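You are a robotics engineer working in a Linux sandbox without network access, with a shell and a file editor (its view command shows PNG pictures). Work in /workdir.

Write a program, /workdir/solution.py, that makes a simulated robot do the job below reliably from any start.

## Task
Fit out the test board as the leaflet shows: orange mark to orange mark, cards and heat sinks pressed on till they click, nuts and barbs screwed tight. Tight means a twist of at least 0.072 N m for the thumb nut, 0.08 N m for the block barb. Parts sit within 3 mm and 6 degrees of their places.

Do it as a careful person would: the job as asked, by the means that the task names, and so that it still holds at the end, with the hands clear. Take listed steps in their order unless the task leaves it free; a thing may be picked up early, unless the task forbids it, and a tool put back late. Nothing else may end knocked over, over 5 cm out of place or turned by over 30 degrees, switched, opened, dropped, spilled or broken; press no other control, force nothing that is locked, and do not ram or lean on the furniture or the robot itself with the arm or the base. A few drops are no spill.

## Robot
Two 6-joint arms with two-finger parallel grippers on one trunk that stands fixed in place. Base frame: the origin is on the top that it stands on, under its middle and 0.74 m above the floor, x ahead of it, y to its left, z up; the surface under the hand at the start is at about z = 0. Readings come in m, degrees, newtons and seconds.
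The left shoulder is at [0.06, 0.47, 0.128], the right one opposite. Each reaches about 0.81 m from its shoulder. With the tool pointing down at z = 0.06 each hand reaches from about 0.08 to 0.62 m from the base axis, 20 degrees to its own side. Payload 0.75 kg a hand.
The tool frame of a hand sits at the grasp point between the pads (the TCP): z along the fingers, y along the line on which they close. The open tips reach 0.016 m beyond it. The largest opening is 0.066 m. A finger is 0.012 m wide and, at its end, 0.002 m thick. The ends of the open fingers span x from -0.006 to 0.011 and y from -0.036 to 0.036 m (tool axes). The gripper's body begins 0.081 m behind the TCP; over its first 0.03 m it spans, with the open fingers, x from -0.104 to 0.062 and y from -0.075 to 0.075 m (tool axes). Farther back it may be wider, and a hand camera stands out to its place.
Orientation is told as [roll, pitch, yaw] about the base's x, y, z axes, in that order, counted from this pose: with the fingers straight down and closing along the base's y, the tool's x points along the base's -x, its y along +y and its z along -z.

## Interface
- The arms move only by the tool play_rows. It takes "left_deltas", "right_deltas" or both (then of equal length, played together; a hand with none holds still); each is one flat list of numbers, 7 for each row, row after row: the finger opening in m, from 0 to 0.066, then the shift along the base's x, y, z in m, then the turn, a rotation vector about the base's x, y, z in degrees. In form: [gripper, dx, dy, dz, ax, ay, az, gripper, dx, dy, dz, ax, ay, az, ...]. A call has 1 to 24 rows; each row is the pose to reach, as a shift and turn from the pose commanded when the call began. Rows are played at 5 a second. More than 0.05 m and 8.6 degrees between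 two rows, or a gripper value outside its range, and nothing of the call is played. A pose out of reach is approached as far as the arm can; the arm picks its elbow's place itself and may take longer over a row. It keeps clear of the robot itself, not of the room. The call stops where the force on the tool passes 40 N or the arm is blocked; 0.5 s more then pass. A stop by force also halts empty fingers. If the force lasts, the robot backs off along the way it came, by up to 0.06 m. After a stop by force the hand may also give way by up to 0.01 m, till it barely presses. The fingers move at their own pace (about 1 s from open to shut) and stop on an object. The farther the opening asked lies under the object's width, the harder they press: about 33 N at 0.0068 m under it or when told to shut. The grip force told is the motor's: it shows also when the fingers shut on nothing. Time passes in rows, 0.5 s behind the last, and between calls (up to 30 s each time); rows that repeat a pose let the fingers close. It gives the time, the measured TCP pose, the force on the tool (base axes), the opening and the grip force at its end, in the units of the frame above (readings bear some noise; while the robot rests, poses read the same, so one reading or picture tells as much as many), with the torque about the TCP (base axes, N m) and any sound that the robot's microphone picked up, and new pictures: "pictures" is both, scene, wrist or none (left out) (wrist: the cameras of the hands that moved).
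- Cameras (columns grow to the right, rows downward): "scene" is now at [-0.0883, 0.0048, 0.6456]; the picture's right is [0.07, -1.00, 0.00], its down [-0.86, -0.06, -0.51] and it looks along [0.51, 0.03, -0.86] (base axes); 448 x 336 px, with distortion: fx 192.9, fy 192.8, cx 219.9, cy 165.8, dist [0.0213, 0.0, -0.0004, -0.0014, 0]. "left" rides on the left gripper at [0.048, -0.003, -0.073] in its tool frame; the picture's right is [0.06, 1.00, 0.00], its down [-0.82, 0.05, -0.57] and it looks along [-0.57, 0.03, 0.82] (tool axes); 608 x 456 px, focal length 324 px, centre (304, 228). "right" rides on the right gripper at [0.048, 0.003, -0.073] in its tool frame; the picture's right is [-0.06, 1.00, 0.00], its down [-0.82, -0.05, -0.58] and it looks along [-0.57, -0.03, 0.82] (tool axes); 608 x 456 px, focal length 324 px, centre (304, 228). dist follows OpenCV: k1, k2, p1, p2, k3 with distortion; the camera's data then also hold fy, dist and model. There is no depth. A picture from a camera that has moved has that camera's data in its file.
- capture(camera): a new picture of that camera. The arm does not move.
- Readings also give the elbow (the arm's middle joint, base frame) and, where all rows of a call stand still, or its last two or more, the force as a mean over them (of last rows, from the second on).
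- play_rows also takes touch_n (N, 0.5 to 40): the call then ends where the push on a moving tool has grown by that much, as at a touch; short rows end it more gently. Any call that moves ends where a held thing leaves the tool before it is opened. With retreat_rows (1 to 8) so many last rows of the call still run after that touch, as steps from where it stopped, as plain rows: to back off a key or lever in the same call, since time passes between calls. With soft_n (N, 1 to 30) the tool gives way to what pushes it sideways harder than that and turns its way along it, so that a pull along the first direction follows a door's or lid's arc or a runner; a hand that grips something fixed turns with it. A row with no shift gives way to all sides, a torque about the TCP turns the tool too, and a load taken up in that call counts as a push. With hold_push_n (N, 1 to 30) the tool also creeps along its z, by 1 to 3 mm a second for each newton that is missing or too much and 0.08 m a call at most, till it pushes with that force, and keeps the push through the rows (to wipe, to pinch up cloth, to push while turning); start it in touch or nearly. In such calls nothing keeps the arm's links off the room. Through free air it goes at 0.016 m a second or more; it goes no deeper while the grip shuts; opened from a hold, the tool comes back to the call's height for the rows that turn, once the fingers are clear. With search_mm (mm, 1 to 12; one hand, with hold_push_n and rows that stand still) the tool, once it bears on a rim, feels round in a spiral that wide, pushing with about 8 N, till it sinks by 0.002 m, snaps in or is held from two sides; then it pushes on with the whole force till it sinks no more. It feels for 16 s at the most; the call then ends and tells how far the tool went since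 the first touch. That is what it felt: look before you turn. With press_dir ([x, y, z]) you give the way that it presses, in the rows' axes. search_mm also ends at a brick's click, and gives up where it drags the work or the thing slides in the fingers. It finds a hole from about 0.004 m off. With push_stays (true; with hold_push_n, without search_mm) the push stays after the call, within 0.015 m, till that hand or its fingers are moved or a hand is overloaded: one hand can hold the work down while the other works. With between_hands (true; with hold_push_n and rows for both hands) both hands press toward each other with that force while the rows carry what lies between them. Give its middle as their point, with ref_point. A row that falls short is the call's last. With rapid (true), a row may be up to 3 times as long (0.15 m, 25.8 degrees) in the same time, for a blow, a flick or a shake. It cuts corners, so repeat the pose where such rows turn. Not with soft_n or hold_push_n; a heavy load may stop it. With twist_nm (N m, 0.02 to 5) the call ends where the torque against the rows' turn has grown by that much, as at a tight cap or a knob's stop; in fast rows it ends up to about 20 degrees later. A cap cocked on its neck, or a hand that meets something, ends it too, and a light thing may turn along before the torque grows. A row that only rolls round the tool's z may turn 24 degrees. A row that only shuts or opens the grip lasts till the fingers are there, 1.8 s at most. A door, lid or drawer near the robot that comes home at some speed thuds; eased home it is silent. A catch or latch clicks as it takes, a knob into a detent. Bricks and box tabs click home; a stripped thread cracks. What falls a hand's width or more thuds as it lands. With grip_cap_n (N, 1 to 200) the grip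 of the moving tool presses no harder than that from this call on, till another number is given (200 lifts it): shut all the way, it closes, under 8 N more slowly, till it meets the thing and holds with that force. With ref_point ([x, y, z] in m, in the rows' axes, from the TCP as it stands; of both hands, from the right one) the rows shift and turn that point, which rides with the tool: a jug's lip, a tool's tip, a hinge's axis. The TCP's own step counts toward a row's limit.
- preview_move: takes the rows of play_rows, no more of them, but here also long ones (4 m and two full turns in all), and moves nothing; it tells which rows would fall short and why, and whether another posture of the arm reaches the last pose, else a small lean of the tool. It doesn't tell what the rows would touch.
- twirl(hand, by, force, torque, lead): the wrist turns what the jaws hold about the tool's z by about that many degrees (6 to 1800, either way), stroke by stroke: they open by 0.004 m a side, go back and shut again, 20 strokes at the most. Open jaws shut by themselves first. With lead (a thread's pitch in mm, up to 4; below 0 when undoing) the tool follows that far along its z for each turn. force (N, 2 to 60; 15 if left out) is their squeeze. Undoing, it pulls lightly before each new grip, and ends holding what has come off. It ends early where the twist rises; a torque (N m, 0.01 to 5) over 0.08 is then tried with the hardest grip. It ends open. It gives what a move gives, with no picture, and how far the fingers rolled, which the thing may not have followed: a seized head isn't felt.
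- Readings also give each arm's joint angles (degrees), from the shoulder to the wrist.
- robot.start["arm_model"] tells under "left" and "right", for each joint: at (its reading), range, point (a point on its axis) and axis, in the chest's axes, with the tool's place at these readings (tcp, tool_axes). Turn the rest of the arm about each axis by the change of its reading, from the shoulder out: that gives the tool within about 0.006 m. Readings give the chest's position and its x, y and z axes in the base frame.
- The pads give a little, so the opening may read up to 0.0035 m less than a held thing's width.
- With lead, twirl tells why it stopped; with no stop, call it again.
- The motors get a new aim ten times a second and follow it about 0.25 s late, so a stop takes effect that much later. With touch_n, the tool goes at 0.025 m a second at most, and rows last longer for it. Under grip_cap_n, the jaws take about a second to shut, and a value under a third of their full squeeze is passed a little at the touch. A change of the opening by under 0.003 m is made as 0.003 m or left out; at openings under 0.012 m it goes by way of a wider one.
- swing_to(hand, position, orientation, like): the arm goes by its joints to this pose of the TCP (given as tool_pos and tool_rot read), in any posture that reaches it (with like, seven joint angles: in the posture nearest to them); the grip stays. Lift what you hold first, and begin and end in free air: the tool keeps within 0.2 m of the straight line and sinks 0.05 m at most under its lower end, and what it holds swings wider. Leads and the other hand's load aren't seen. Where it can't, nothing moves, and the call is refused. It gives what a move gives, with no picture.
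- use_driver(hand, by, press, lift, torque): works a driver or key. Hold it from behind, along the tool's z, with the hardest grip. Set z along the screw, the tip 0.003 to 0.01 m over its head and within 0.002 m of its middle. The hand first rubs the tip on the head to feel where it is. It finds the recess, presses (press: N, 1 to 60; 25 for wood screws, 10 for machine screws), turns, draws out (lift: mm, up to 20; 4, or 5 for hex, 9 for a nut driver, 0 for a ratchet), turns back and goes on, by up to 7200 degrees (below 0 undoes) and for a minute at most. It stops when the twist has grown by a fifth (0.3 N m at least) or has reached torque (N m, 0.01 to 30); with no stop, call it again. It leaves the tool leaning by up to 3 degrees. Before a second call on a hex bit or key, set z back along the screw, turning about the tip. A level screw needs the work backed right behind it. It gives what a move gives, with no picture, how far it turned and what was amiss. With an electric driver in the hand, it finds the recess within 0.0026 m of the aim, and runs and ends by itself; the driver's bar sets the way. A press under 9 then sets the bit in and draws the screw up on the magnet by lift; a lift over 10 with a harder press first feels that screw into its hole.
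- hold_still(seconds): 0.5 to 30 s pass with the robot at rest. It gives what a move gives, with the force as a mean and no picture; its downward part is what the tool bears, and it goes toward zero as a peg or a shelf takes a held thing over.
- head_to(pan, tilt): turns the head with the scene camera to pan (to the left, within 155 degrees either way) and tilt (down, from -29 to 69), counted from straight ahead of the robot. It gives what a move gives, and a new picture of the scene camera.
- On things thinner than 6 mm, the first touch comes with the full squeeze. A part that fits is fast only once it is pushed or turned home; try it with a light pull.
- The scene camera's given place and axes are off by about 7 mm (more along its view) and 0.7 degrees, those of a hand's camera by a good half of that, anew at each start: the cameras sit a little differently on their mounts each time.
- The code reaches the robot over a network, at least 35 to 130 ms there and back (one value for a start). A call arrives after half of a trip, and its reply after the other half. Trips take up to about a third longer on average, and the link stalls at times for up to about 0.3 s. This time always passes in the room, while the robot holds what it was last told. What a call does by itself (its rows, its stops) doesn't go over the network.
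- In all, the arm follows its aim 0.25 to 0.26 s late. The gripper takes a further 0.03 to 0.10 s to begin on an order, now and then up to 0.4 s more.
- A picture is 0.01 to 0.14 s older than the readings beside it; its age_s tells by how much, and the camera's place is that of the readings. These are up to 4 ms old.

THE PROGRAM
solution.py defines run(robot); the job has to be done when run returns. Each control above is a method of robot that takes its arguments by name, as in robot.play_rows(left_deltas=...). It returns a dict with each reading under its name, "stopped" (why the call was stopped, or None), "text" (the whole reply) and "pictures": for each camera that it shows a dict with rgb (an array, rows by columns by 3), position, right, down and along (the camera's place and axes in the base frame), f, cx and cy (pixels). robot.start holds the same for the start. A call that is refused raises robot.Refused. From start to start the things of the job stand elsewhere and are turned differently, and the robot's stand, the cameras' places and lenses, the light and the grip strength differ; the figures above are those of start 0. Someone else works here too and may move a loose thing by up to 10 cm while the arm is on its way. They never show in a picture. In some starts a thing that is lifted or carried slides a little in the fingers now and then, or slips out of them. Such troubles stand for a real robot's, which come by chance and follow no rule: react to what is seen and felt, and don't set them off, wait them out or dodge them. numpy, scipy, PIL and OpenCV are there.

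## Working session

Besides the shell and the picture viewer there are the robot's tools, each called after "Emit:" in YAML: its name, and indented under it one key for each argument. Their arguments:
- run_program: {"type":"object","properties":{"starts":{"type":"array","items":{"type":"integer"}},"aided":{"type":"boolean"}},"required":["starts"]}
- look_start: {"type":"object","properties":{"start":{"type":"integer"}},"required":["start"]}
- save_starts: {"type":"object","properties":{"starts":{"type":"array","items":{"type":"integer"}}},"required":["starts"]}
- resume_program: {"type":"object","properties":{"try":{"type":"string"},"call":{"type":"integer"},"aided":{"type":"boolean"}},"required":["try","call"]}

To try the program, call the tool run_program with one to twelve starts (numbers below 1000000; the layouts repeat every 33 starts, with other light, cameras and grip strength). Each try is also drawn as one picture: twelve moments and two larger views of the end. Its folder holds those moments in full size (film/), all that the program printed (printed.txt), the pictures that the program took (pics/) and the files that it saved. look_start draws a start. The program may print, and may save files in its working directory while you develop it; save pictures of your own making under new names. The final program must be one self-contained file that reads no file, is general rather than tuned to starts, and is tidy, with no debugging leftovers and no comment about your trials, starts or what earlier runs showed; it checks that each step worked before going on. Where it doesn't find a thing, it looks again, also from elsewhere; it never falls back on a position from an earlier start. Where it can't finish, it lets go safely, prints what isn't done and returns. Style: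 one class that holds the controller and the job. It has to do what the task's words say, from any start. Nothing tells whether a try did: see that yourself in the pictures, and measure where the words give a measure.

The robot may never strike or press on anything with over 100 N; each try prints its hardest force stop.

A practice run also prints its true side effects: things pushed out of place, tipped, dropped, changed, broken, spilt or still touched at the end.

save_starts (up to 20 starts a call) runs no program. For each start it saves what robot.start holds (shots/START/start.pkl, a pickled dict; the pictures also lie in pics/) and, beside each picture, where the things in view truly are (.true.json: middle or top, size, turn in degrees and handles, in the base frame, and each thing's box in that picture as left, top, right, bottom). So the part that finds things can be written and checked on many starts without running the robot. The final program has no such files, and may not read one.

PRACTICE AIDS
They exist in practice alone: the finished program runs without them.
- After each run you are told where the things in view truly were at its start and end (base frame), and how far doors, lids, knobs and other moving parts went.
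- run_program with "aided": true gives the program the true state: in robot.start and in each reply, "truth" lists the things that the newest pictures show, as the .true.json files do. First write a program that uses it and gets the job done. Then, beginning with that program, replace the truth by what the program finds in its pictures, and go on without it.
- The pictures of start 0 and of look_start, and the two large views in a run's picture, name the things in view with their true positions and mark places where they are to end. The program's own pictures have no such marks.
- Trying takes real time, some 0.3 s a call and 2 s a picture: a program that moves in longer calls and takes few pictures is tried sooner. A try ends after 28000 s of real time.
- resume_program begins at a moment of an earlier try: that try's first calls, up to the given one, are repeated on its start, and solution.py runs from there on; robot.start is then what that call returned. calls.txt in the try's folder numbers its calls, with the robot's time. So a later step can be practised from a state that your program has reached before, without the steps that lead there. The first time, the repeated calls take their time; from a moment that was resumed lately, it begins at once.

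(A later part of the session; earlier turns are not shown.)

View /workdir/v/a.png

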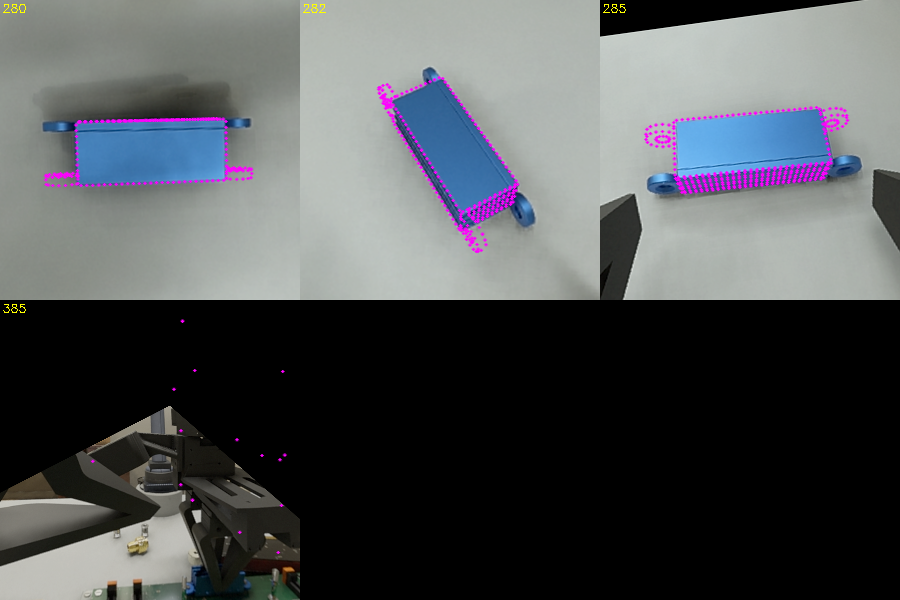

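```bash
cd /workdir; wc src/*.py; cat src/60_robot.py
```

```text
   242   1280   9300 src/10_geometry.py
   110    714   5459 src/15_solids.py
    33    560   3164 src/20_pads.py
   145   1167   8405 src/22_room.py
   207   1755  12337 src/24_parts.py
   112    836   5841 src/30_camera.py
    95    644   4994 src/35_fit.py
   251   1876  14717 src/40_search.py
   434   2736  24061 src/60_robot.py
   202   1340  11883 src/70_find.py
   144   1065   9322 src/75_plan.py
   201   1305  11771 src/80_handle.py
   305   1826  16297 src/85_fit.py
  2481  17104 137551 total


# ------------------------------------------------------------------------------------ the job

STAND_OFF, LIFT, STROKE = 35.0, 40.0, 150 * DEG
PLAY = (5.0, 11.0)  # By how much the fingers open beyond a part's width: where it is tight, and elsewhere.
STOP_COST = 3.0
FLUSH = {'lay': 2.5, 'press': 3.5, 'screw': 2.0}  # How far over its seat a part that is home may seem to stand.


class Setback(Exception):
    """A step did not work out; the text says how."""


class Job:
    """The controller of both arms and the job that they do."""

    def __init__(self, robot):
        self.robot = robot
        self.random = np.random.default_rng(0)
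        self.arms = [Record(name=name, shoulder=frame(place), errors=np.zeros(23), doubt=np.diag(ARM_SPREAD ** 2),
                            sightings=[], bias=np.zeros(6), opening=66.0, load=None, stray=np.zeros(6))
                     for name, place in SHOULDERS.items()]
        self.base, self.parts, self.leaflet = np.eye(4), [], None
        self.fixed, self.maps, self.blanks, self.written_off = None, {}, [], {}
        self.missed_at, self.clicked, self.halt = np.zeros(3), False, None
        self.read(robot.start)
        for arm in self.arms:
            arm.aim, arm.adrift = arm.q, True

    # -------------------------------------------------------------------------- readings and rows

    def call(self, control, **arguments):
        try:
            reply = getattr(self.robot, control)(**arguments)
        except self.robot.Refused as refusal:
            raise Setback(f'{control} was refused ({refusal})') from None
        self.read(reply)
        self.clicked |= 'snap' in reply['text'] or 'click' in reply['text']
        return reply

    def read(self, reply):
        for arm in self.arms:
            if f'{arm.name}_tool_pos' in reply:
                axes = Rotation.from_euler('xyz', reply[f'{arm.name}_tool_rot'], degrees=True).as_matrix()
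                place = 1000 * np.array(reply[f'{arm.name}_tool_pos']) - SHOULDERS[arm.name]
                arm.q = inverse(frame(place, axes) @ DOWN)
                arm.width = 1000 * reply[f'{arm.name}_grip_width']
                arm.squeeze = reply[f'{arm.name}_gripper_force']
                arm.force = np.array(reply[f'{arm.name}_force'])
                arm.torque = np.array(reply[f'{arm.name}_ft_torque'])
                arm.angles = list(reply[f'{arm.name}_joint angles'])

    def tool(self, arm):
        """Where the tool is, by the arm's model and by what the last picture from near here made of it."""
        return nudged(true_tool(arm, arm.q), arm.stray)

    def play(self, arm, rows, opening=None, touches=False, **options):
        """Plays rows of joint readings to reach. Tells whether the call ran to its end.

        A joint that is to move is led by the dead band of its friction. One that is to stay is aimed at the middle
        of that band, where its motor's jitter does not stir it.
        touches: the tool may be held up short of the last row, and then goes on bearing on what it has met."""
        if arm.adrift:
            self.anchor(arm)
        arm.opening = arm.opening if opening is None else float(np.clip(opening, 0, 66))
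        start, anchor, idle, aims = arm.q, arm.q, np.full(6, 2), []
        lead = arm.aim - start - dead_band(start)[0] - arm.bias
        for q in rows:
            middle, half = dead_band(q)
            moving = np.abs(q - anchor) > 0.02 * DEG
            idle = np.where(moving, 0, idle + 1)
            lead = np.where(moving, np.sign(q - anchor) * half, lead * (touches | (idle < 2)))
            anchor = np.where(moving, q, anchor)
            aims.append(q + middle + arm.bias + lead)
        tools = forward(np.array([arm.aim, *aims]))
        steps, strides = gap(tools[1:], tools[0]), gap(tools[1:], tools[:-1])
        if length(strides[:, :3]).max() > 48 or length(strides[:, 3:]).max() > 8.2 * DEG:
            options['rapid'] = True
        deltas = np.c_[np.full(len(aims), arm.opening / 1000), steps[:, :3] / 1000, steps[:, 3:] / DEG]
        reply = self.call('play_rows', **{f'{arm.name}_deltas': deltas.ravel().tolist()}, pictures='none', **options)
        arm.aim, self.halt = aims[-1], reply['stopped'] or 'out of reach' in reply['text'] and 'a pose is out of reach'
        if self.halt:
            for each in self.arms:
                each.aim, each.adrift = each.q, True
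            return False
        if not touches:
            arm.bias += 0.2 * (anchor != start) * np.clip(rows[-1] - arm.q, -0.5 * DEG, 0.5 * DEG)
        return True

    def anchor(self, arm):
        """Commands the arm's present pose outright, so that the rows' origin is known exactly again."""
        aim = arm.q + dead_band(arm.q)[0]
        tool = frame(SHOULDERS[arm.name]) @ forward(aim) @ DOWN
        with contextlib.suppress(Setback):
            self.call('swing_to', hand=arm.name, position=(tool[:3, 3] / 1000).tolist(), like=arm.angles,
                      orientation=Rotation.from_matrix(tool[:3, :3]).as_euler('xyz', degrees=True).tolist())
            arm.aim, arm.adrift = aim, False

    def follow(self, arm, way, speed=60.0, opening=None, rest=0, **options):
        """Moves along a way of joint readings at up to speed mm a row, easing off at its end.

        The more of the arm's weight the shoulder bears, the slower it turns."""
        way = np.vstack([arm.q, way])
        tools = forward(way)
        steps = gap(tools[1:], tools[:-1])
        strides = np.abs(np.diff(way, axis=0)) / DEG
        cost = np.max([length(steps[:, :3]) / speed, length(steps[:, 3:]) / (min(speed / 3.5, 19) * DEG),
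                       strides[:, 1] / (9.5 - 7 * np.abs(weight_moments(way[1:])[:, 0])), strides[:, 2] / 10], 0)
        clock = np.r_[0, np.cumsum(cost + 1e-9)]
        times = np.linspace(0, clock[-1], int(np.ceil(clock[-1] + 0.3)) + 1)[1:]
        if clock[-1] * speed > 40:
            times = np.r_[times[:-1] * (1 - 0.2 / len(times)), clock[-1] - 0.2 * times[0], clock[-1]]
        rows = np.stack([np.interp(np.r_[times, [clock[-1]] * rest], clock, joint) for joint in way.T], -1)
        return all(self.play(arm, part, opening, **options) for part in np.array_split(rows, -(-len(rows) // 24)))

    def straight_way(self, arm, start, goal):
        step = gap(goal, start)
        count = int(max(length(step[:3]) / 6, length(step[3:]) / (4 * DEG))) + 2
        return joints_for(arm, nudged(start, np.linspace(0, 1, count)[1:, None] * step - arm.stray))

    def arc_way(self, start, goal):
        a, b = to_cylinder(start), to_cylinder(goal)
        count = int(np.max(np.abs(b - a) / (1.5 * DEG, 12, 12, 4 * DEG, 4 * DEG, 6 * DEG))) + 2
        return from_cylinder(np.linspace(a, b, count)[1:])

    def slide(self, arm, *goals, speed=20.0, **options):
        """Takes the tool straight to each of the goals in turn."""
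        way = [self.straight_way(arm, start, goal) for start, goal in zip((self.tool(arm), *goals), goals)]
        if not self.follow(arm, np.vstack(way), speed, **options):
            raise Setback(self.halt)

    def settle(self, arm, goal, point, leeway, tries=5):
        """Brings a point that rides on the tool (a frame in its axes) to where it is with the tool at the goal.

        leeway: how far it may stay off, along and about the three axes. Each try stirs as few joints as it can."""
        for _ in range(tries):
            place = self.tool(arm) @ point
            miss = gap(goal @ point, place) / leeway
            if length(miss) < 1:
                return
            base = shoulder_frame(arm)
            slopes = np.kron(np.eye(2), base[:3, :3]) @ jacobian(
                arm.q + joint_errors(arm, arm.q), (invert(base) @ place)[:3, 3]) / leeway[:, None]
            choices = slopes * grid(*[(0, 1)] * 6)[1:, None]
            steps = np.linalg.pinv(choices) @ miss
            left = ((miss - steps @ slopes.T) ** 2).sum(1) + 0.4 * ((choices * JITTER) ** 2).sum((1, 2))
            if not self.play(arm, [arm.q + np.clip(steps[np.argmin(left)], -2 * DEG, 2 * DEG)] * 3):
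                raise Setback(self.halt)

    def set_fingers(self, arm, opening, **options):
        return self.play(arm, [arm.q], opening, True, **options)

    def relax(self, arm):
        """Takes the push off the tool."""
        self.play(arm, [arm.q] * 2)

    # -------------------------------------------------------------------------- room to move

    def furnish(self, floor=0, slack=0):
        """Maps what stands fixed. floor: the height of what may lie unseen; slack: the doubt in the arms' places."""
        self.fixed, self.maps = np.zeros(MAP_SHAPE, np.int16), {}
        for model, T in self.furniture():
            heap(self.fixed, model, T)
        self.fixed = cv2.dilate(np.maximum(self.fixed, 10 * floor), np.ones((2 * slack + 1,) * 2, np.uint8)) + 10 * slack

    def furniture(self):
        return [(BOARD, UPRIGHT), (STORES, UPRIGHT), (ROOM, UPRIGHT), (MAST, self.base),
                *[(ARM_FOOT, arm.shoulder) for arm in self.arms],
                (LEAFLET_ROOM, UPRIGHT) if self.leaflet is None else (LEAFLET, self.leaflet)]

    def resting(self, ignored=None):
        return [(part.kind.model, part.pose) for part in self.parts
                if part is not ignored and all(part is not arm.load for arm in self.arms)]

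    def heights(self, ignored=None):
        """The height maps, one for each margin, of all that stands fixed and of the parts at rest."""
        bodies = self.resting(ignored)
        key = b''.join(T.tobytes() for _, T in bodies)
        if key not in self.maps:
            heights = self.fixed.copy()
            for model, T in bodies:
                heap(heights, model, T)
            self.maps = dict([*self.maps.items()][-1:] + [(key, with_margins(heights))])
        return self.maps[key]

    def other(self, arm):
        return self.arms[arm is self.arms[0]]

    def free_arms(self):
        return [arm for arm in self.arms if arm.load is None]

    def bodies(self, arm, q=None, opening=None):
        upper, fore, tool = true_links(arm, arm.q if q is None else q)
        return hand_bodies(tool, arm.width if opening is None else opening) + [(FORE, fore), (UPPER, upper)]

    def is_free(self, arm, q, level=0, opening=None, ignored=None, alone=False):
        """Whether the arm is in range and clear at each row of q, by the margin of that level at least.

        From level 1 on, what the hand holds counts too. alone: as if the other arm were not there."""
        free = within_range(arm, q)
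        free[free] = off_own_body(arm, q[free])
        points, least = hand_points(arm.width if opening is None else opening)
        if arm.load is not None and arm.load is not ignored:
            held = carry(arm.grip, arm.load.kind.outline)
            points, least = np.vstack([points, held]), np.r_[least, np.full(len(held), -1)]
        maps, count, other = self.heights(ignored), len(points), self.other(arm)
        neighbours = self.bodies(other)
        if other.load is not None and other.load is not ignored:
            neighbours.append((other.load.kind.model, self.tool(other) @ other.grip))
        for rows in np.array_split(np.flatnonzero(free), free.sum() // 600 + 1) if free.any() else ():
            upper, fore, tool = np.float32(true_links(arm, q[rows]))
            wanted = np.broadcast_to(level, len(q))[rows, None]
            places = np.hstack([carry(T, np.float32(own))
                                for T, own in ((tool, points), (fore, FORE_POINTS), (upper, UPPER_POINTS))])
            levels = np.hstack([np.maximum(wanted, least), np.tile(np.clip(wanted, 2, 3), places.shape[1] - count)])
            hit = 10 * places[..., 2] < maps.take(levels * maps[0].size + cell_of(places))
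            hit[:, :count] &= (wanted > 0) | (least >= 0)
            clear = ~hit.any(1)
            if not alone:
                clear[clear] = ~touching(places[clear], np.take(MARGINS, np.maximum(levels[clear], 2)), neighbours).any(1)
            free[rows] = clear
        return free

    def route(self, arm, goal, tries=120):
        """A clear way of joint readings to the goal, or None. The margins grow with the distance from its ends."""
        ends = np.array([to_cylinder(arm.q), to_cylinder(goal)])
        tools = true_tool(arm, np.array([arm.q, goal]))
        for k in range(tries):
            size = min(k / 40, 1) * self.random.uniform(0.3, 1)
            bends = ends + size * (self.random.normal(size=(2, 6)) * (0.25, 70, 50, 0.2, 0.2, 0.5) + (0, -30, 170, 0, 0, 0))
            bends[:, 3:5] += size * self.random.random() * ((0, np.pi) - ends[:, 3:5])
            bends[:, 1] = np.minimum(bends[:, 1], np.sqrt(np.maximum(600 ** 2 - bends[:, 2] ** 2, 0)))
            stops = [arm.q, *(from_cylinder(bends) if k else []), goal]
            way = np.vstack([self.arc_way(a, b) for a, b in zip(stops, stops[1:])])
            marks = carry(true_tool(arm, way), HAND_MARKS)[:, None] - carry(tools, HAND_MARKS)
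            away = length(marks).mean(-1)
            level = np.minimum(np.digitize(away.min(1), (12, 28, 55, 100)), 4 - 3 * k // tries)
            excused = (away[:, 0] < 8) | ((away[:, 0] < 40) & ~within_range(arm, way) & within_range(arm, way, -3 * DEG))
            if (self.is_free(arm, way, level) | excused).all():
                return way
        return None

    def travel(self, arm, goal, **options):
        """Goes to the joint readings by a clear way; the other arm makes room if it has to."""
        other = self.other(arm)
        if other.load is None and length(true_tool(arm, goal)[:2, 3] - self.tool(other)[:2, 3]) < 380:
            self.park(other)
        way, arm.stray = self.route(arm, goal), np.zeros(6)
        if way is None and other.load is None and self.park(other):
            way = self.route(arm, goal)
        if way is None:
            raise Setback(f'no clear way for the {arm.name} arm')
        if not self.follow(arm, way, 50 if arm.load is None else 36, **options):
            raise Setback(self.halt)

    def parking(self, arm, outward):
        side = 1 if arm.name == 'left' else -1
        return from_cylinder(np.array([side * outward * DEG, 230, 300, 0, np.pi, 0]))

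    def park(self, arm):
        """Takes the arm out of the other's way. Tells whether it moved."""
        places = np.array([self.parking(arm, outward) for outward in (25, 15, 5, -5)])
        if np.abs(places - arm.q).max(1).min() < 5 * DEG and self.is_free(arm, arm.q[None], 3)[0]:
            return False
        for goal in places[self.is_free(arm, places, 3)]:
            way = self.route(arm, goal)
            if way is not None:
                return self.follow(arm, way, 50)
        return False

    # -------------------------------------------------------------------------- pictures and calibration

    def shoot(self, camera):
        picture = self.call('capture', camera=camera)['pictures'][camera]
        pose = facing(picture['along'], picture['down'], 1000 * np.array(picture['position']))
        return Record(rgb=np.ascontiguousarray(picture['rgb'], np.uint8), pose=pose, f=picture['f'],
                      centre=np.array([picture['cx'], picture['cy']]) - 0.5)

    def look(self, arm):
        """A picture of the hand's camera. Where it shows the board, the arm's model learns from it."""
        view = self.shoot(arm.name)
        view.arm, view.width, view.cover = arm, arm.width, self.bodies(self.other(arm))
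        view.q = inverse(frame(-np.array(SHOULDERS[arm.name])) @ view.pose @ invert(MOUNTS[arm.name]))
        view.pose, slope = camera_model(arm, view.q)
        spread = np.sqrt(np.diag(slope @ arm.doubt @ slope.T))
        slack = float(np.clip(np.ceil(3 * (length(spread[:2]) + 250 * length(spread[3:]))), 7, 60))
        pixels, depth = project(view, np.c_[PADS, np.full(len(PADS), BOARD_TOP)])
        seen = ((pixels > 0) & (pixels < view.rgb.shape[1::-1])).all(1) & (depth > 0) & (depth < 380)
        view.fix, guess = None, view.pose
        for _ in range(0 if seen.sum() < 25 else 1 if slack < 12 else 7):
            view.fix = view.fix or locate_by_pads(view, slack)
            view.pose = nudged(guess, slope @ np.linalg.cholesky(arm.doubt) @ self.random.normal(size=23))
        if view.fix:
            arm.sightings.append((view.q, view.fix[0], np.linalg.inv(view.fix[1] + doubt_of(0.15, 0.03))))
            refit_arm(arm)
        self.place_view(view)
        arm.stray = gap(view.tool, true_tool(arm, view.q))
        return view

    def place_view(self, view):
        """Sets where a picture was taken, by the arm's model and by the pads that it shows."""
        view.pose = camera_model(view.arm, view.q)[0]
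        if view.fix:
            own, model = np.linalg.inv(view.fix[1]), np.linalg.inv(doubt_of(0.3, 0.06))
            view.pose = nudged(view.pose, np.linalg.solve(own + model, own @ gap(view.fix[0], view.pose)))
        view.tool = view.pose @ invert(mount_frame(view.arm))
        view.blockers = hand_bodies(view.tool, view.width)[:2] + self.bodies(view.arm, view.q)[3:] + view.cover
        return view

    def set_base(self, base):
        for arm in self.arms:
            shoulder = base @ frame(SHOULDERS[arm.name])
            if arm.sightings:
                arm.errors[10:13] -= gap(shoulder, arm.shoulder)[:3]
            arm.shoulder = shoulder
        self.base = base

    def find_board(self):
        """Sets the world frame roughly, by the green board in the scene camera's picture."""
        for arm in self.arms:
            self.follow(arm, self.arc_way(arm.q, self.parking(arm, 0)), 50)
        for pan in (0, 20, -20):
            self.call('head_to', pan=pan, tilt=58)
            view = self.shoot('scene')
            top = from_above(view, view.rgb, (50, -350), (110, 190), 4, BOARD_TOP)
            green = cv2.morphologyEx(is_green(top).astype(np.uint8), cv2.MORPH_OPEN, np.ones((2, 2)))
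            green = cv2.morphologyEx(green, cv2.MORPH_CLOSE, np.ones((7, 7)))
            share = cv2.blur(green.astype(np.float32), (61, 57), borderType=cv2.BORDER_CONSTANT)
            if share.max() > 0.35:
                middle = np.argwhere(share > 0.97 * share.max()).mean(0) * 4 + (50, -350)
                return self.set_base(frame((32 - middle[0], -middle[1], 0)))
        raise Setback('the board is not in sight')

    def camera_at(self, arm, spots, slant, distances, count, row=110):
        """Joint readings of random views that show the spots above the fingers, from up to that slant."""
        draw = self.random.uniform
        sight = unit(np.c_[draw(-slant, slant, (count, 2)), -np.ones(count)])
        eyes = facing(sight, about(Z, draw(-np.pi, np.pi, count))[:, :3, 1], spots - draw(*distances, (count, 1)) * sight)
        mount = mount_frame(arm)
        return joints_for(arm, eyes @ invert(facing(mount[:3, :3] @ (0, row - 228, 324), Y, mount[:3, 3])))

    def reaches(self, arm, q):
        """Takes the open hand there. Tells whether a way led there."""
        try:
            self.travel(arm, q, rest=2)
        except Setback:
            return False
        if arm.width < 64:
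            self.set_fingers(arm, 66)
        return True

    def visit(self, arm, q):
        return self.look(arm) if self.reaches(arm, q) else None

    def calibrate(self, arm):
        """Looks at the board from the places that tell most about the arm's errors. Gives the pictures."""
        spots = np.c_[self.random.uniform((-30, -80), (80, 80), (2500, 2)), np.full(2500, BOARD_TOP)]
        q = self.camera_at(arm, spots, 0.9, (215, 310), 2500, 120)
        q = q[within_range(arm, q, 4 * DEG) & self.is_free(arm, q, 2)][:150]
        slopes = np.array([camera_model(arm, row)[1] for row in q]) / np.r_[[0.3] * 3, [0.06 * DEG] * 3][:, None]
        views = []
        while len(arm.sightings) < 8:
            if len(views) > 20 or not len(q):
                raise Setback(f'the {arm.name} camera cannot make out the board')
            gain = np.linalg.slogdet(np.eye(6) + slopes @ arm.doubt @ slopes.transpose(0, 2, 1))[1]
            best = np.argmax(gain - 0.5 * np.abs(q - arm.q).max(1))
            views.append(self.visit(arm, q[best]))
            q, slopes = np.delete(q, best, 0), np.delete(slopes, best, 0)
        self.set_base(frame(arm.errors[10:13] * (1, 1, 0)) @ self.base)
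        self.park(arm)
        self.find_fingers(arm)
        return [view for view in views if view]

    def find_fingers(self, arm):
        """Learns where the camera sits on the hand, from the fingers' outlines at three openings."""
        mount, sights = mount_frame(arm), []
        for opening in (20, 42, 66):
            self.follow(arm, [arm.q], opening=opening, rest=3)
            view = self.shoot(arm.name)
            view.pose = mount
            sights += [(build(placed(frame(side * arm.width / 2 * Y), FINGER_LINES[side].pieces)), view, ())
                       for side in (-1, 1)]
        fits = [fit_edges(sights, frame(dz * Z), doubt_of((0.6, 0.6, 3), (0.2, 0.2, 1)), UPRIGHT, (6, 3, 2))
                for dz in (-4, 0, 4)]
        tool, doubt, share = max(fits, key=lambda fit: fit[2])
        lever = np.eye(6)
        lever[:3, 3:] = np.cross(np.eye(3), mount[:3, 3]).T
        if share > 0.25:
            weight = np.linalg.inv(lever @ (doubt + doubt_of(0.25, 0.25)) @ lever.T)
            arm.sightings.append((None, invert(tool) @ mount, weight))
            refit_arm(arm)

    def shown(self, view, spots, heights):
        """Which spots on the table a picture shows from near enough and past all that stands in the way."""
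        rays = view.pose[:3, 3] - spots
        seen = (length(rays) < 430) & (rays[:, 2] > 0.62 * length(rays)) & (project(view, spots)[1] > 0)
        pixels = np.clip(project(view, spots)[0], 0, np.array(view.open.shape[::-1]) - 1).astype(int)
        seen &= view.open[pixels[:, 1], pixels[:, 0]]
        line = spots[seen] + rays[seen] * np.array([0.03, 0.06, 0.12, 0.2, 0.35, 0.6])[:, None, None]
        seen[seen] = (line[..., 2] > height_at(heights, line)).all(0)
        return seen

    def survey(self, views, region, times):
        """Adds pictures till all of the region has been seen that many times, as far as the arms get to see it."""
        heights, spots = self.ground(), grid(*[np.arange(low, high, 22) for low, high in region.T])
        spots = np.c_[spots, height_at(heights, spots) + 6]
        spots = spots[spots[:, 2] < 36]

        def tally(view):
            view.open = ~outline_mask(view, view.blockers, 10)
            view.open[:10] = view.open[380:] = view.open[:, :10] = view.open[:, -10:] = False
            return self.shown(view, spots, heights)

        counts = sum(map(tally, views), np.zeros(len(spots)))
        for arm in sorted(self.free_arms(), key=lambda arm: not views or views[-1].arm is not arm):
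            q = self.camera_at(arm, self.random.choice(spots, 2500), 0.45, (270, 330), 2500, 100)
            q = q[within_range(arm, q, 2 * DEG) & self.is_free(arm, q, 3, 66, alone=True)][:300]
            mount = mount_frame(arm)
            blank = Record(rgb=np.zeros((456, 608)), f=324.0, centre=np.array([304, 228]), pose=mount,
                           blockers=hand_bodies(UPRIGHT, 66)[:2])
            tally(blank)
            sights = np.array([self.shown(Record(**{**vars(blank), 'pose': pose}), spots, heights)
                               for pose in true_tool(arm, q) @ mount]).reshape(len(q), len(spots))
            own = length(spots - arm.shoulder[:3, 3]) < length(spots - self.other(arm).shoulder[:3, 3]) + 60
            while len(q):
                gains = sights @ (np.maximum(times - counts, 0) ** 2 * own) / times
                best = np.argmax(gains * (1 - 0.08 * np.abs(q - arm.q).max(1)))
                if gains[best] < 0.006 * len(spots) + 1:
                    break
                view, sights[best] = self.visit(arm, q[best]), False
                if view:
                    views.append(view)
                    counts += tally(view)
```

```bash
cd /workdir; cat src/22_room.py
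```

```text
STUDS, MEMORY_ROWS = grid((44, -44), (40, -40)), (78, -78, 102, -102)
POSTS = [(92, 85), (92, 5), (92, -27), (92, -69), (-68, 29), (-68, -29)]
RACK_ROWS = (187, 219, 251, 283)


def slot(half):
    """A card slot along x, with a tower at each end."""
    return [box(2 * half, 8.4, (14, 21.7)), box((-half, 9 - half), 8.4, (14, 29.7)),
            box((half - 9, half), 8.4, (14, 29.7))]


def trough(outer, inner, floor, top):
    """A block with a groove; outer and inner are each a range in x and one in y."""
    (x0, x1), (y0, y1), (a0, a1), (b0, b1) = *outer, *inner
    return [box(*outer, (0, floor), seen=False), box((x0, a0), (y0, y1), (0, top)), box((a1, x1), (y0, y1), (0, top)),
            box((x0, x1), (y0, b0), (0, top)), box((x0, x1), (b1, y1), (0, top))]


BOARD = build([
    box((-92, 156), 268, (0, 5)), box((-82, 146), 244, (5, BOARD_TOP)), box(51.4, 44, (14, 17.8)),
    box((82, 102), (12, 78), (14, 16.5)), box((77, 107), (-63, -33), (14, 16.5)), box((-74, -62), 44, (14, 16.5)),
    box((82, 122), (107, 118), (14, 27)), box((82, 136), (-119, -106), (14, 29)),
    *[drum(4, (14, 23.5), at) for at in POSTS], *[drum(8, (14, 26.8), at) for at in STUDS],
    *[drum(4, (14, 53.7), at) for at in STUDS], *placed(frame((134, 10, 0)) @ about(Z, np.pi / 2), slot(48.8)),
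    *[piece for y in MEMORY_ROWS for piece in placed(frame(y * Y), slot(73))]], 3)
PCB = build(BOARD.pieces[1:], 200)
STORES = build([
    *[piece for y in RACK_ROWS for piece in trough(((-88, 72), (y - 16, y + 16)), ((-76, 60), (y - 4, y + 4)), 4, 18)],
    *trough(((105, 149), (172, 348)), ((116, 134), (184, 336)), 4, 28),
    box((-85, 59), (-348, -172), (0, 4)), box((-73, -49), (-221, -195), (0, 14)),
    *[drum(3.4, (0, 10), at) for at in grid((-13, 27), (-197, -239, -281, -323))],
    *[piece for y in (-272, -318) for piece in ring(22, 14.2, (0, 10), (-58, y))]], 3)
RACK = build([box((-88, 72), (171, 299), (0, 18)), box((105, 149), (172, 348), (0, 28))], 200)
ROOM = build([box((-460, 440), (630, 640), (0, 3000)), box((432, 440), (-760, 640), (0, 3000)),
              box((-88, 160), (-760, -450), (0, 22)), box((-75, 145), (-760, -470), (0, 105)),
              box((215, 440), (-760, -580), (0, 280))], 200)
MAST = build([drum(96, (0, 50)), drum(80, (0, 110)), drum(60, (0, 900))], 200)
ARM_FOOT = build([drum(212, (-128, -116)), drum(136, (-128, -40)), box((-195, 0), 115, (-128, -55))], 200)
LEAFLET = build([solid(np.vstack([grid((-96, 96), (-210, 210), [0]), grid([52.5], (-210, 210), [265])]), seen=False),
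                 mark([(-96.3, -210, 0), (-96.3, 210, 0), (52.2, 210, 265), (52.2, -210, 265)], (-0.87, 0, 0.49), 'grey')], 6)
# The leaflet may stand anywhere in here until it has been seen.
LEAFLET_ROOM = build([solid(np.vstack([grid((205, 440), (-275, 310), [0]), grid((355, 440), (-275, 310), [275])]))], 200)
TABLE = np.array([(-360, -440), (415, 595)])
MAP_CORNER, MAP_SHAPE = np.array([-460, -760]), (900, 1400)
MARGINS = (0.8, 3, 7, 14, 24)

# ------------------------------------------------------------------------------------ the hands

TIP, PAD_MIDDLE = 16.0, 3.2


def finger(side):
    """One finger with its inner face at y = 0. The marks are the lines of its outline that the camera sees."""
    body = np.array([(-1.7, 0, TIP), (8.2, 0, TIP), (-1.7, 1.8, TIP), (8.2, 1.8, TIP), (15.3, 13, -15), (-10, 13, -15),
                     (-22, 0, -57), (26, 0, -57), (-22, 26, -57), (26, 26, -57), *grid((-22, 26), (0, 26), [-74])])
    lines = np.array([(body[3], body[4]), (body[1], body[0]), (body[0], (-13.3, 2.8, -30))])
    flip, toward = np.array([1, side, 1]), unit((48, 0, -73))
    return build([solid(body * flip, seen=False)], 2), build(
        [box(1, 1, (-300, -299), seen=False), *[mark(line * flip, toward) for line in lines]], 2)


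def outline_points(model, spacing):
    """Points all over a model, about that far apart."""
    dense = build([solid(piece.corners) for piece in model.pieces if piece.normal is None], spacing / 2)
    points = np.vstack([dense.edges[:, :3], dense.skin[:, :3]])
    return np.vstack([model.corners, points[np.unique(np.floor(points / spacing), axis=0, return_index=True)[1]]])


FINGERS, FINGER_LINES = ({side: finger(side)[k] for side in (-1, 1)} for k in (0, 1))
PALM = build([box(44, 152, (-99, -73)), box((-104, 25), 50, (-137, -96)), box((20, 66), 44, (-112, -66)),
              box(64, 64, (-225, -130))], 200)
UPPER = build([box(44, 56, (110, 270)), box((-25, 85), 96, (255, 325))], 200)
FORE = build([box(50, 96, (-25, 90)), box(56, 64, (90, 325))], 200)
FINGER_POINTS = np.vstack([points[(points[:, 2] <= high) & (points[:, 2] > low)] for points, high, low in (
    (outline_points(FINGERS[1], 3.5), TIP, 6), (outline_points(FINGERS[1], 8), 6, -25),
    (outline_points(FINGERS[1], 16), -25, -80))])
PALM_POINTS, UPPER_POINTS, FORE_POINTS = outline_points(PALM, 26), outline_points(UPPER, 70), outline_points(FORE, 70)
HAND_MARKS = np.array([(0, 0, TIP), (0, 75, -75), (0, -75, -75)])


def hand_points(opening):
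    """Points on the hand, and for each the least margin (a place in MARGINS) that it keeps."""
    one = FINGER_POINTS + opening / 2 * Y
    points = np.vstack([one, one * (1, -1, 1), PALM_POINTS])
    return points, (points[:, 2] < 6).astype(int) + (points[:, 2] < -40)


def off_own_body(arm, q):
    """Whether the robot, going by its readings, lets the hand be that near to the arm's foot and to the mast."""
    tools, clear = frame(SHOULDERS[arm.name]) @ forward(q), np.ones(len(q), bool)
    for axis, below, above in ((SHOULDERS[arm.name][:2], (112, 118, 118, 112, 109, 110, 118), 80), ((0, 0), (62,) * 7, 40)):
        near = length(tools[:, :2, 3] - axis) < 310
        x, y, z = np.moveaxis(carry(np.float32(tools[near]), np.float32(hand_points(66)[0][::3])) - (*axis, 0), -1, 0)
        low_down = np.interp(np.abs(np.arctan2(y, x)), np.arange(7) * 20 * DEG, below)
        clear[near] &= (np.hypot(x, y) > np.where(z < 115, low_down, above)).all(1)
    return clear


def hand_bodies(tool, opening):
    return [(FINGERS[side], tool @ frame(side * opening / 2 * Y)) for side in (-1, 1)] + [(PALM, tool)]


def touching(points, margin, bodies):
    """Which points come nearer to one of the bodies (a model and its frame) than the margin."""
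    hit, margin = np.zeros(points.shape[:-1], bool), np.broadcast_to(margin, points.shape[:-1])
    for model, T in bodies:
        corners = carry(T, model.corners)
        near = ((points > corners.min(0) - MARGINS[-1]) & (points < corners.max(0) + MARGINS[-1])).all(-1)
        if near.any():
            hit[near] |= distance_to(model, carry(invert(T), points[near])) < margin[near]
    return hit


def heap(heights, model, T):
    """Raises a height map (1 mm cells, heights in 0.1 mm) to the top of a model."""
    normals = model.planes[:, :3] @ T[:3, :3].T
    planes = np.float32(np.c_[normals, model.planes[:, 3] - normals @ T[:3, 3] - 0.2])
    solids = [piece for piece in model.pieces if piece.normal is None]
    for piece, own in zip(solids, np.split(planes, model.firsts[1:])):
        corners = carry(T, piece.corners)[:, :2] - MAP_CORNER
        low, high = np.clip([corners.min(0), corners.max(0) + 2], 0, MAP_SHAPE).astype(int)
        x, y = (np.arange(low[k], high[k], dtype=np.float32) + MAP_CORNER[k] for k in (0, 1))
        top, bottom = np.full((2, len(x), len(y)), [[[3000]], [[-1000]]], np.float32)
        for a, b, c, d in own:
            level = -(a * x[:, None] + b * y + d) / (c if abs(c) > 1e-5 else 1e-5)
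            top, bottom = (np.minimum(top, level), bottom) if c > -1e-5 else (top, np.maximum(bottom, level))
        window = heights[low[0]:high[0], low[1]:high[1]]
        window[:] = np.maximum(window, np.where(top >= bottom, 10 * top - 2, 0))


def cell_of(points):
    i = np.clip(points[..., 0] + np.float32(0.5 - MAP_CORNER[0]), 0, MAP_SHAPE[0] - 1).astype(np.int32)
    j = np.clip(points[..., 1] + np.float32(0.5 - MAP_CORNER[1]), 0, MAP_SHAPE[1] - 1).astype(np.int32)
    return i * MAP_SHAPE[1] + j


def height_at(heights, points):
    return heights.take(cell_of(points)) / 10


def with_margins(heights):
    """The height map grown by each of the margins."""
    sizes = [2 * round(0.85 * margin) + 1 for margin in MARGINS]
    return np.stack([cv2.dilate(heights, np.ones((size, size), np.uint8)) + np.int16(10 * margin)
                     for size, margin in zip(sizes, MARGINS)])
```

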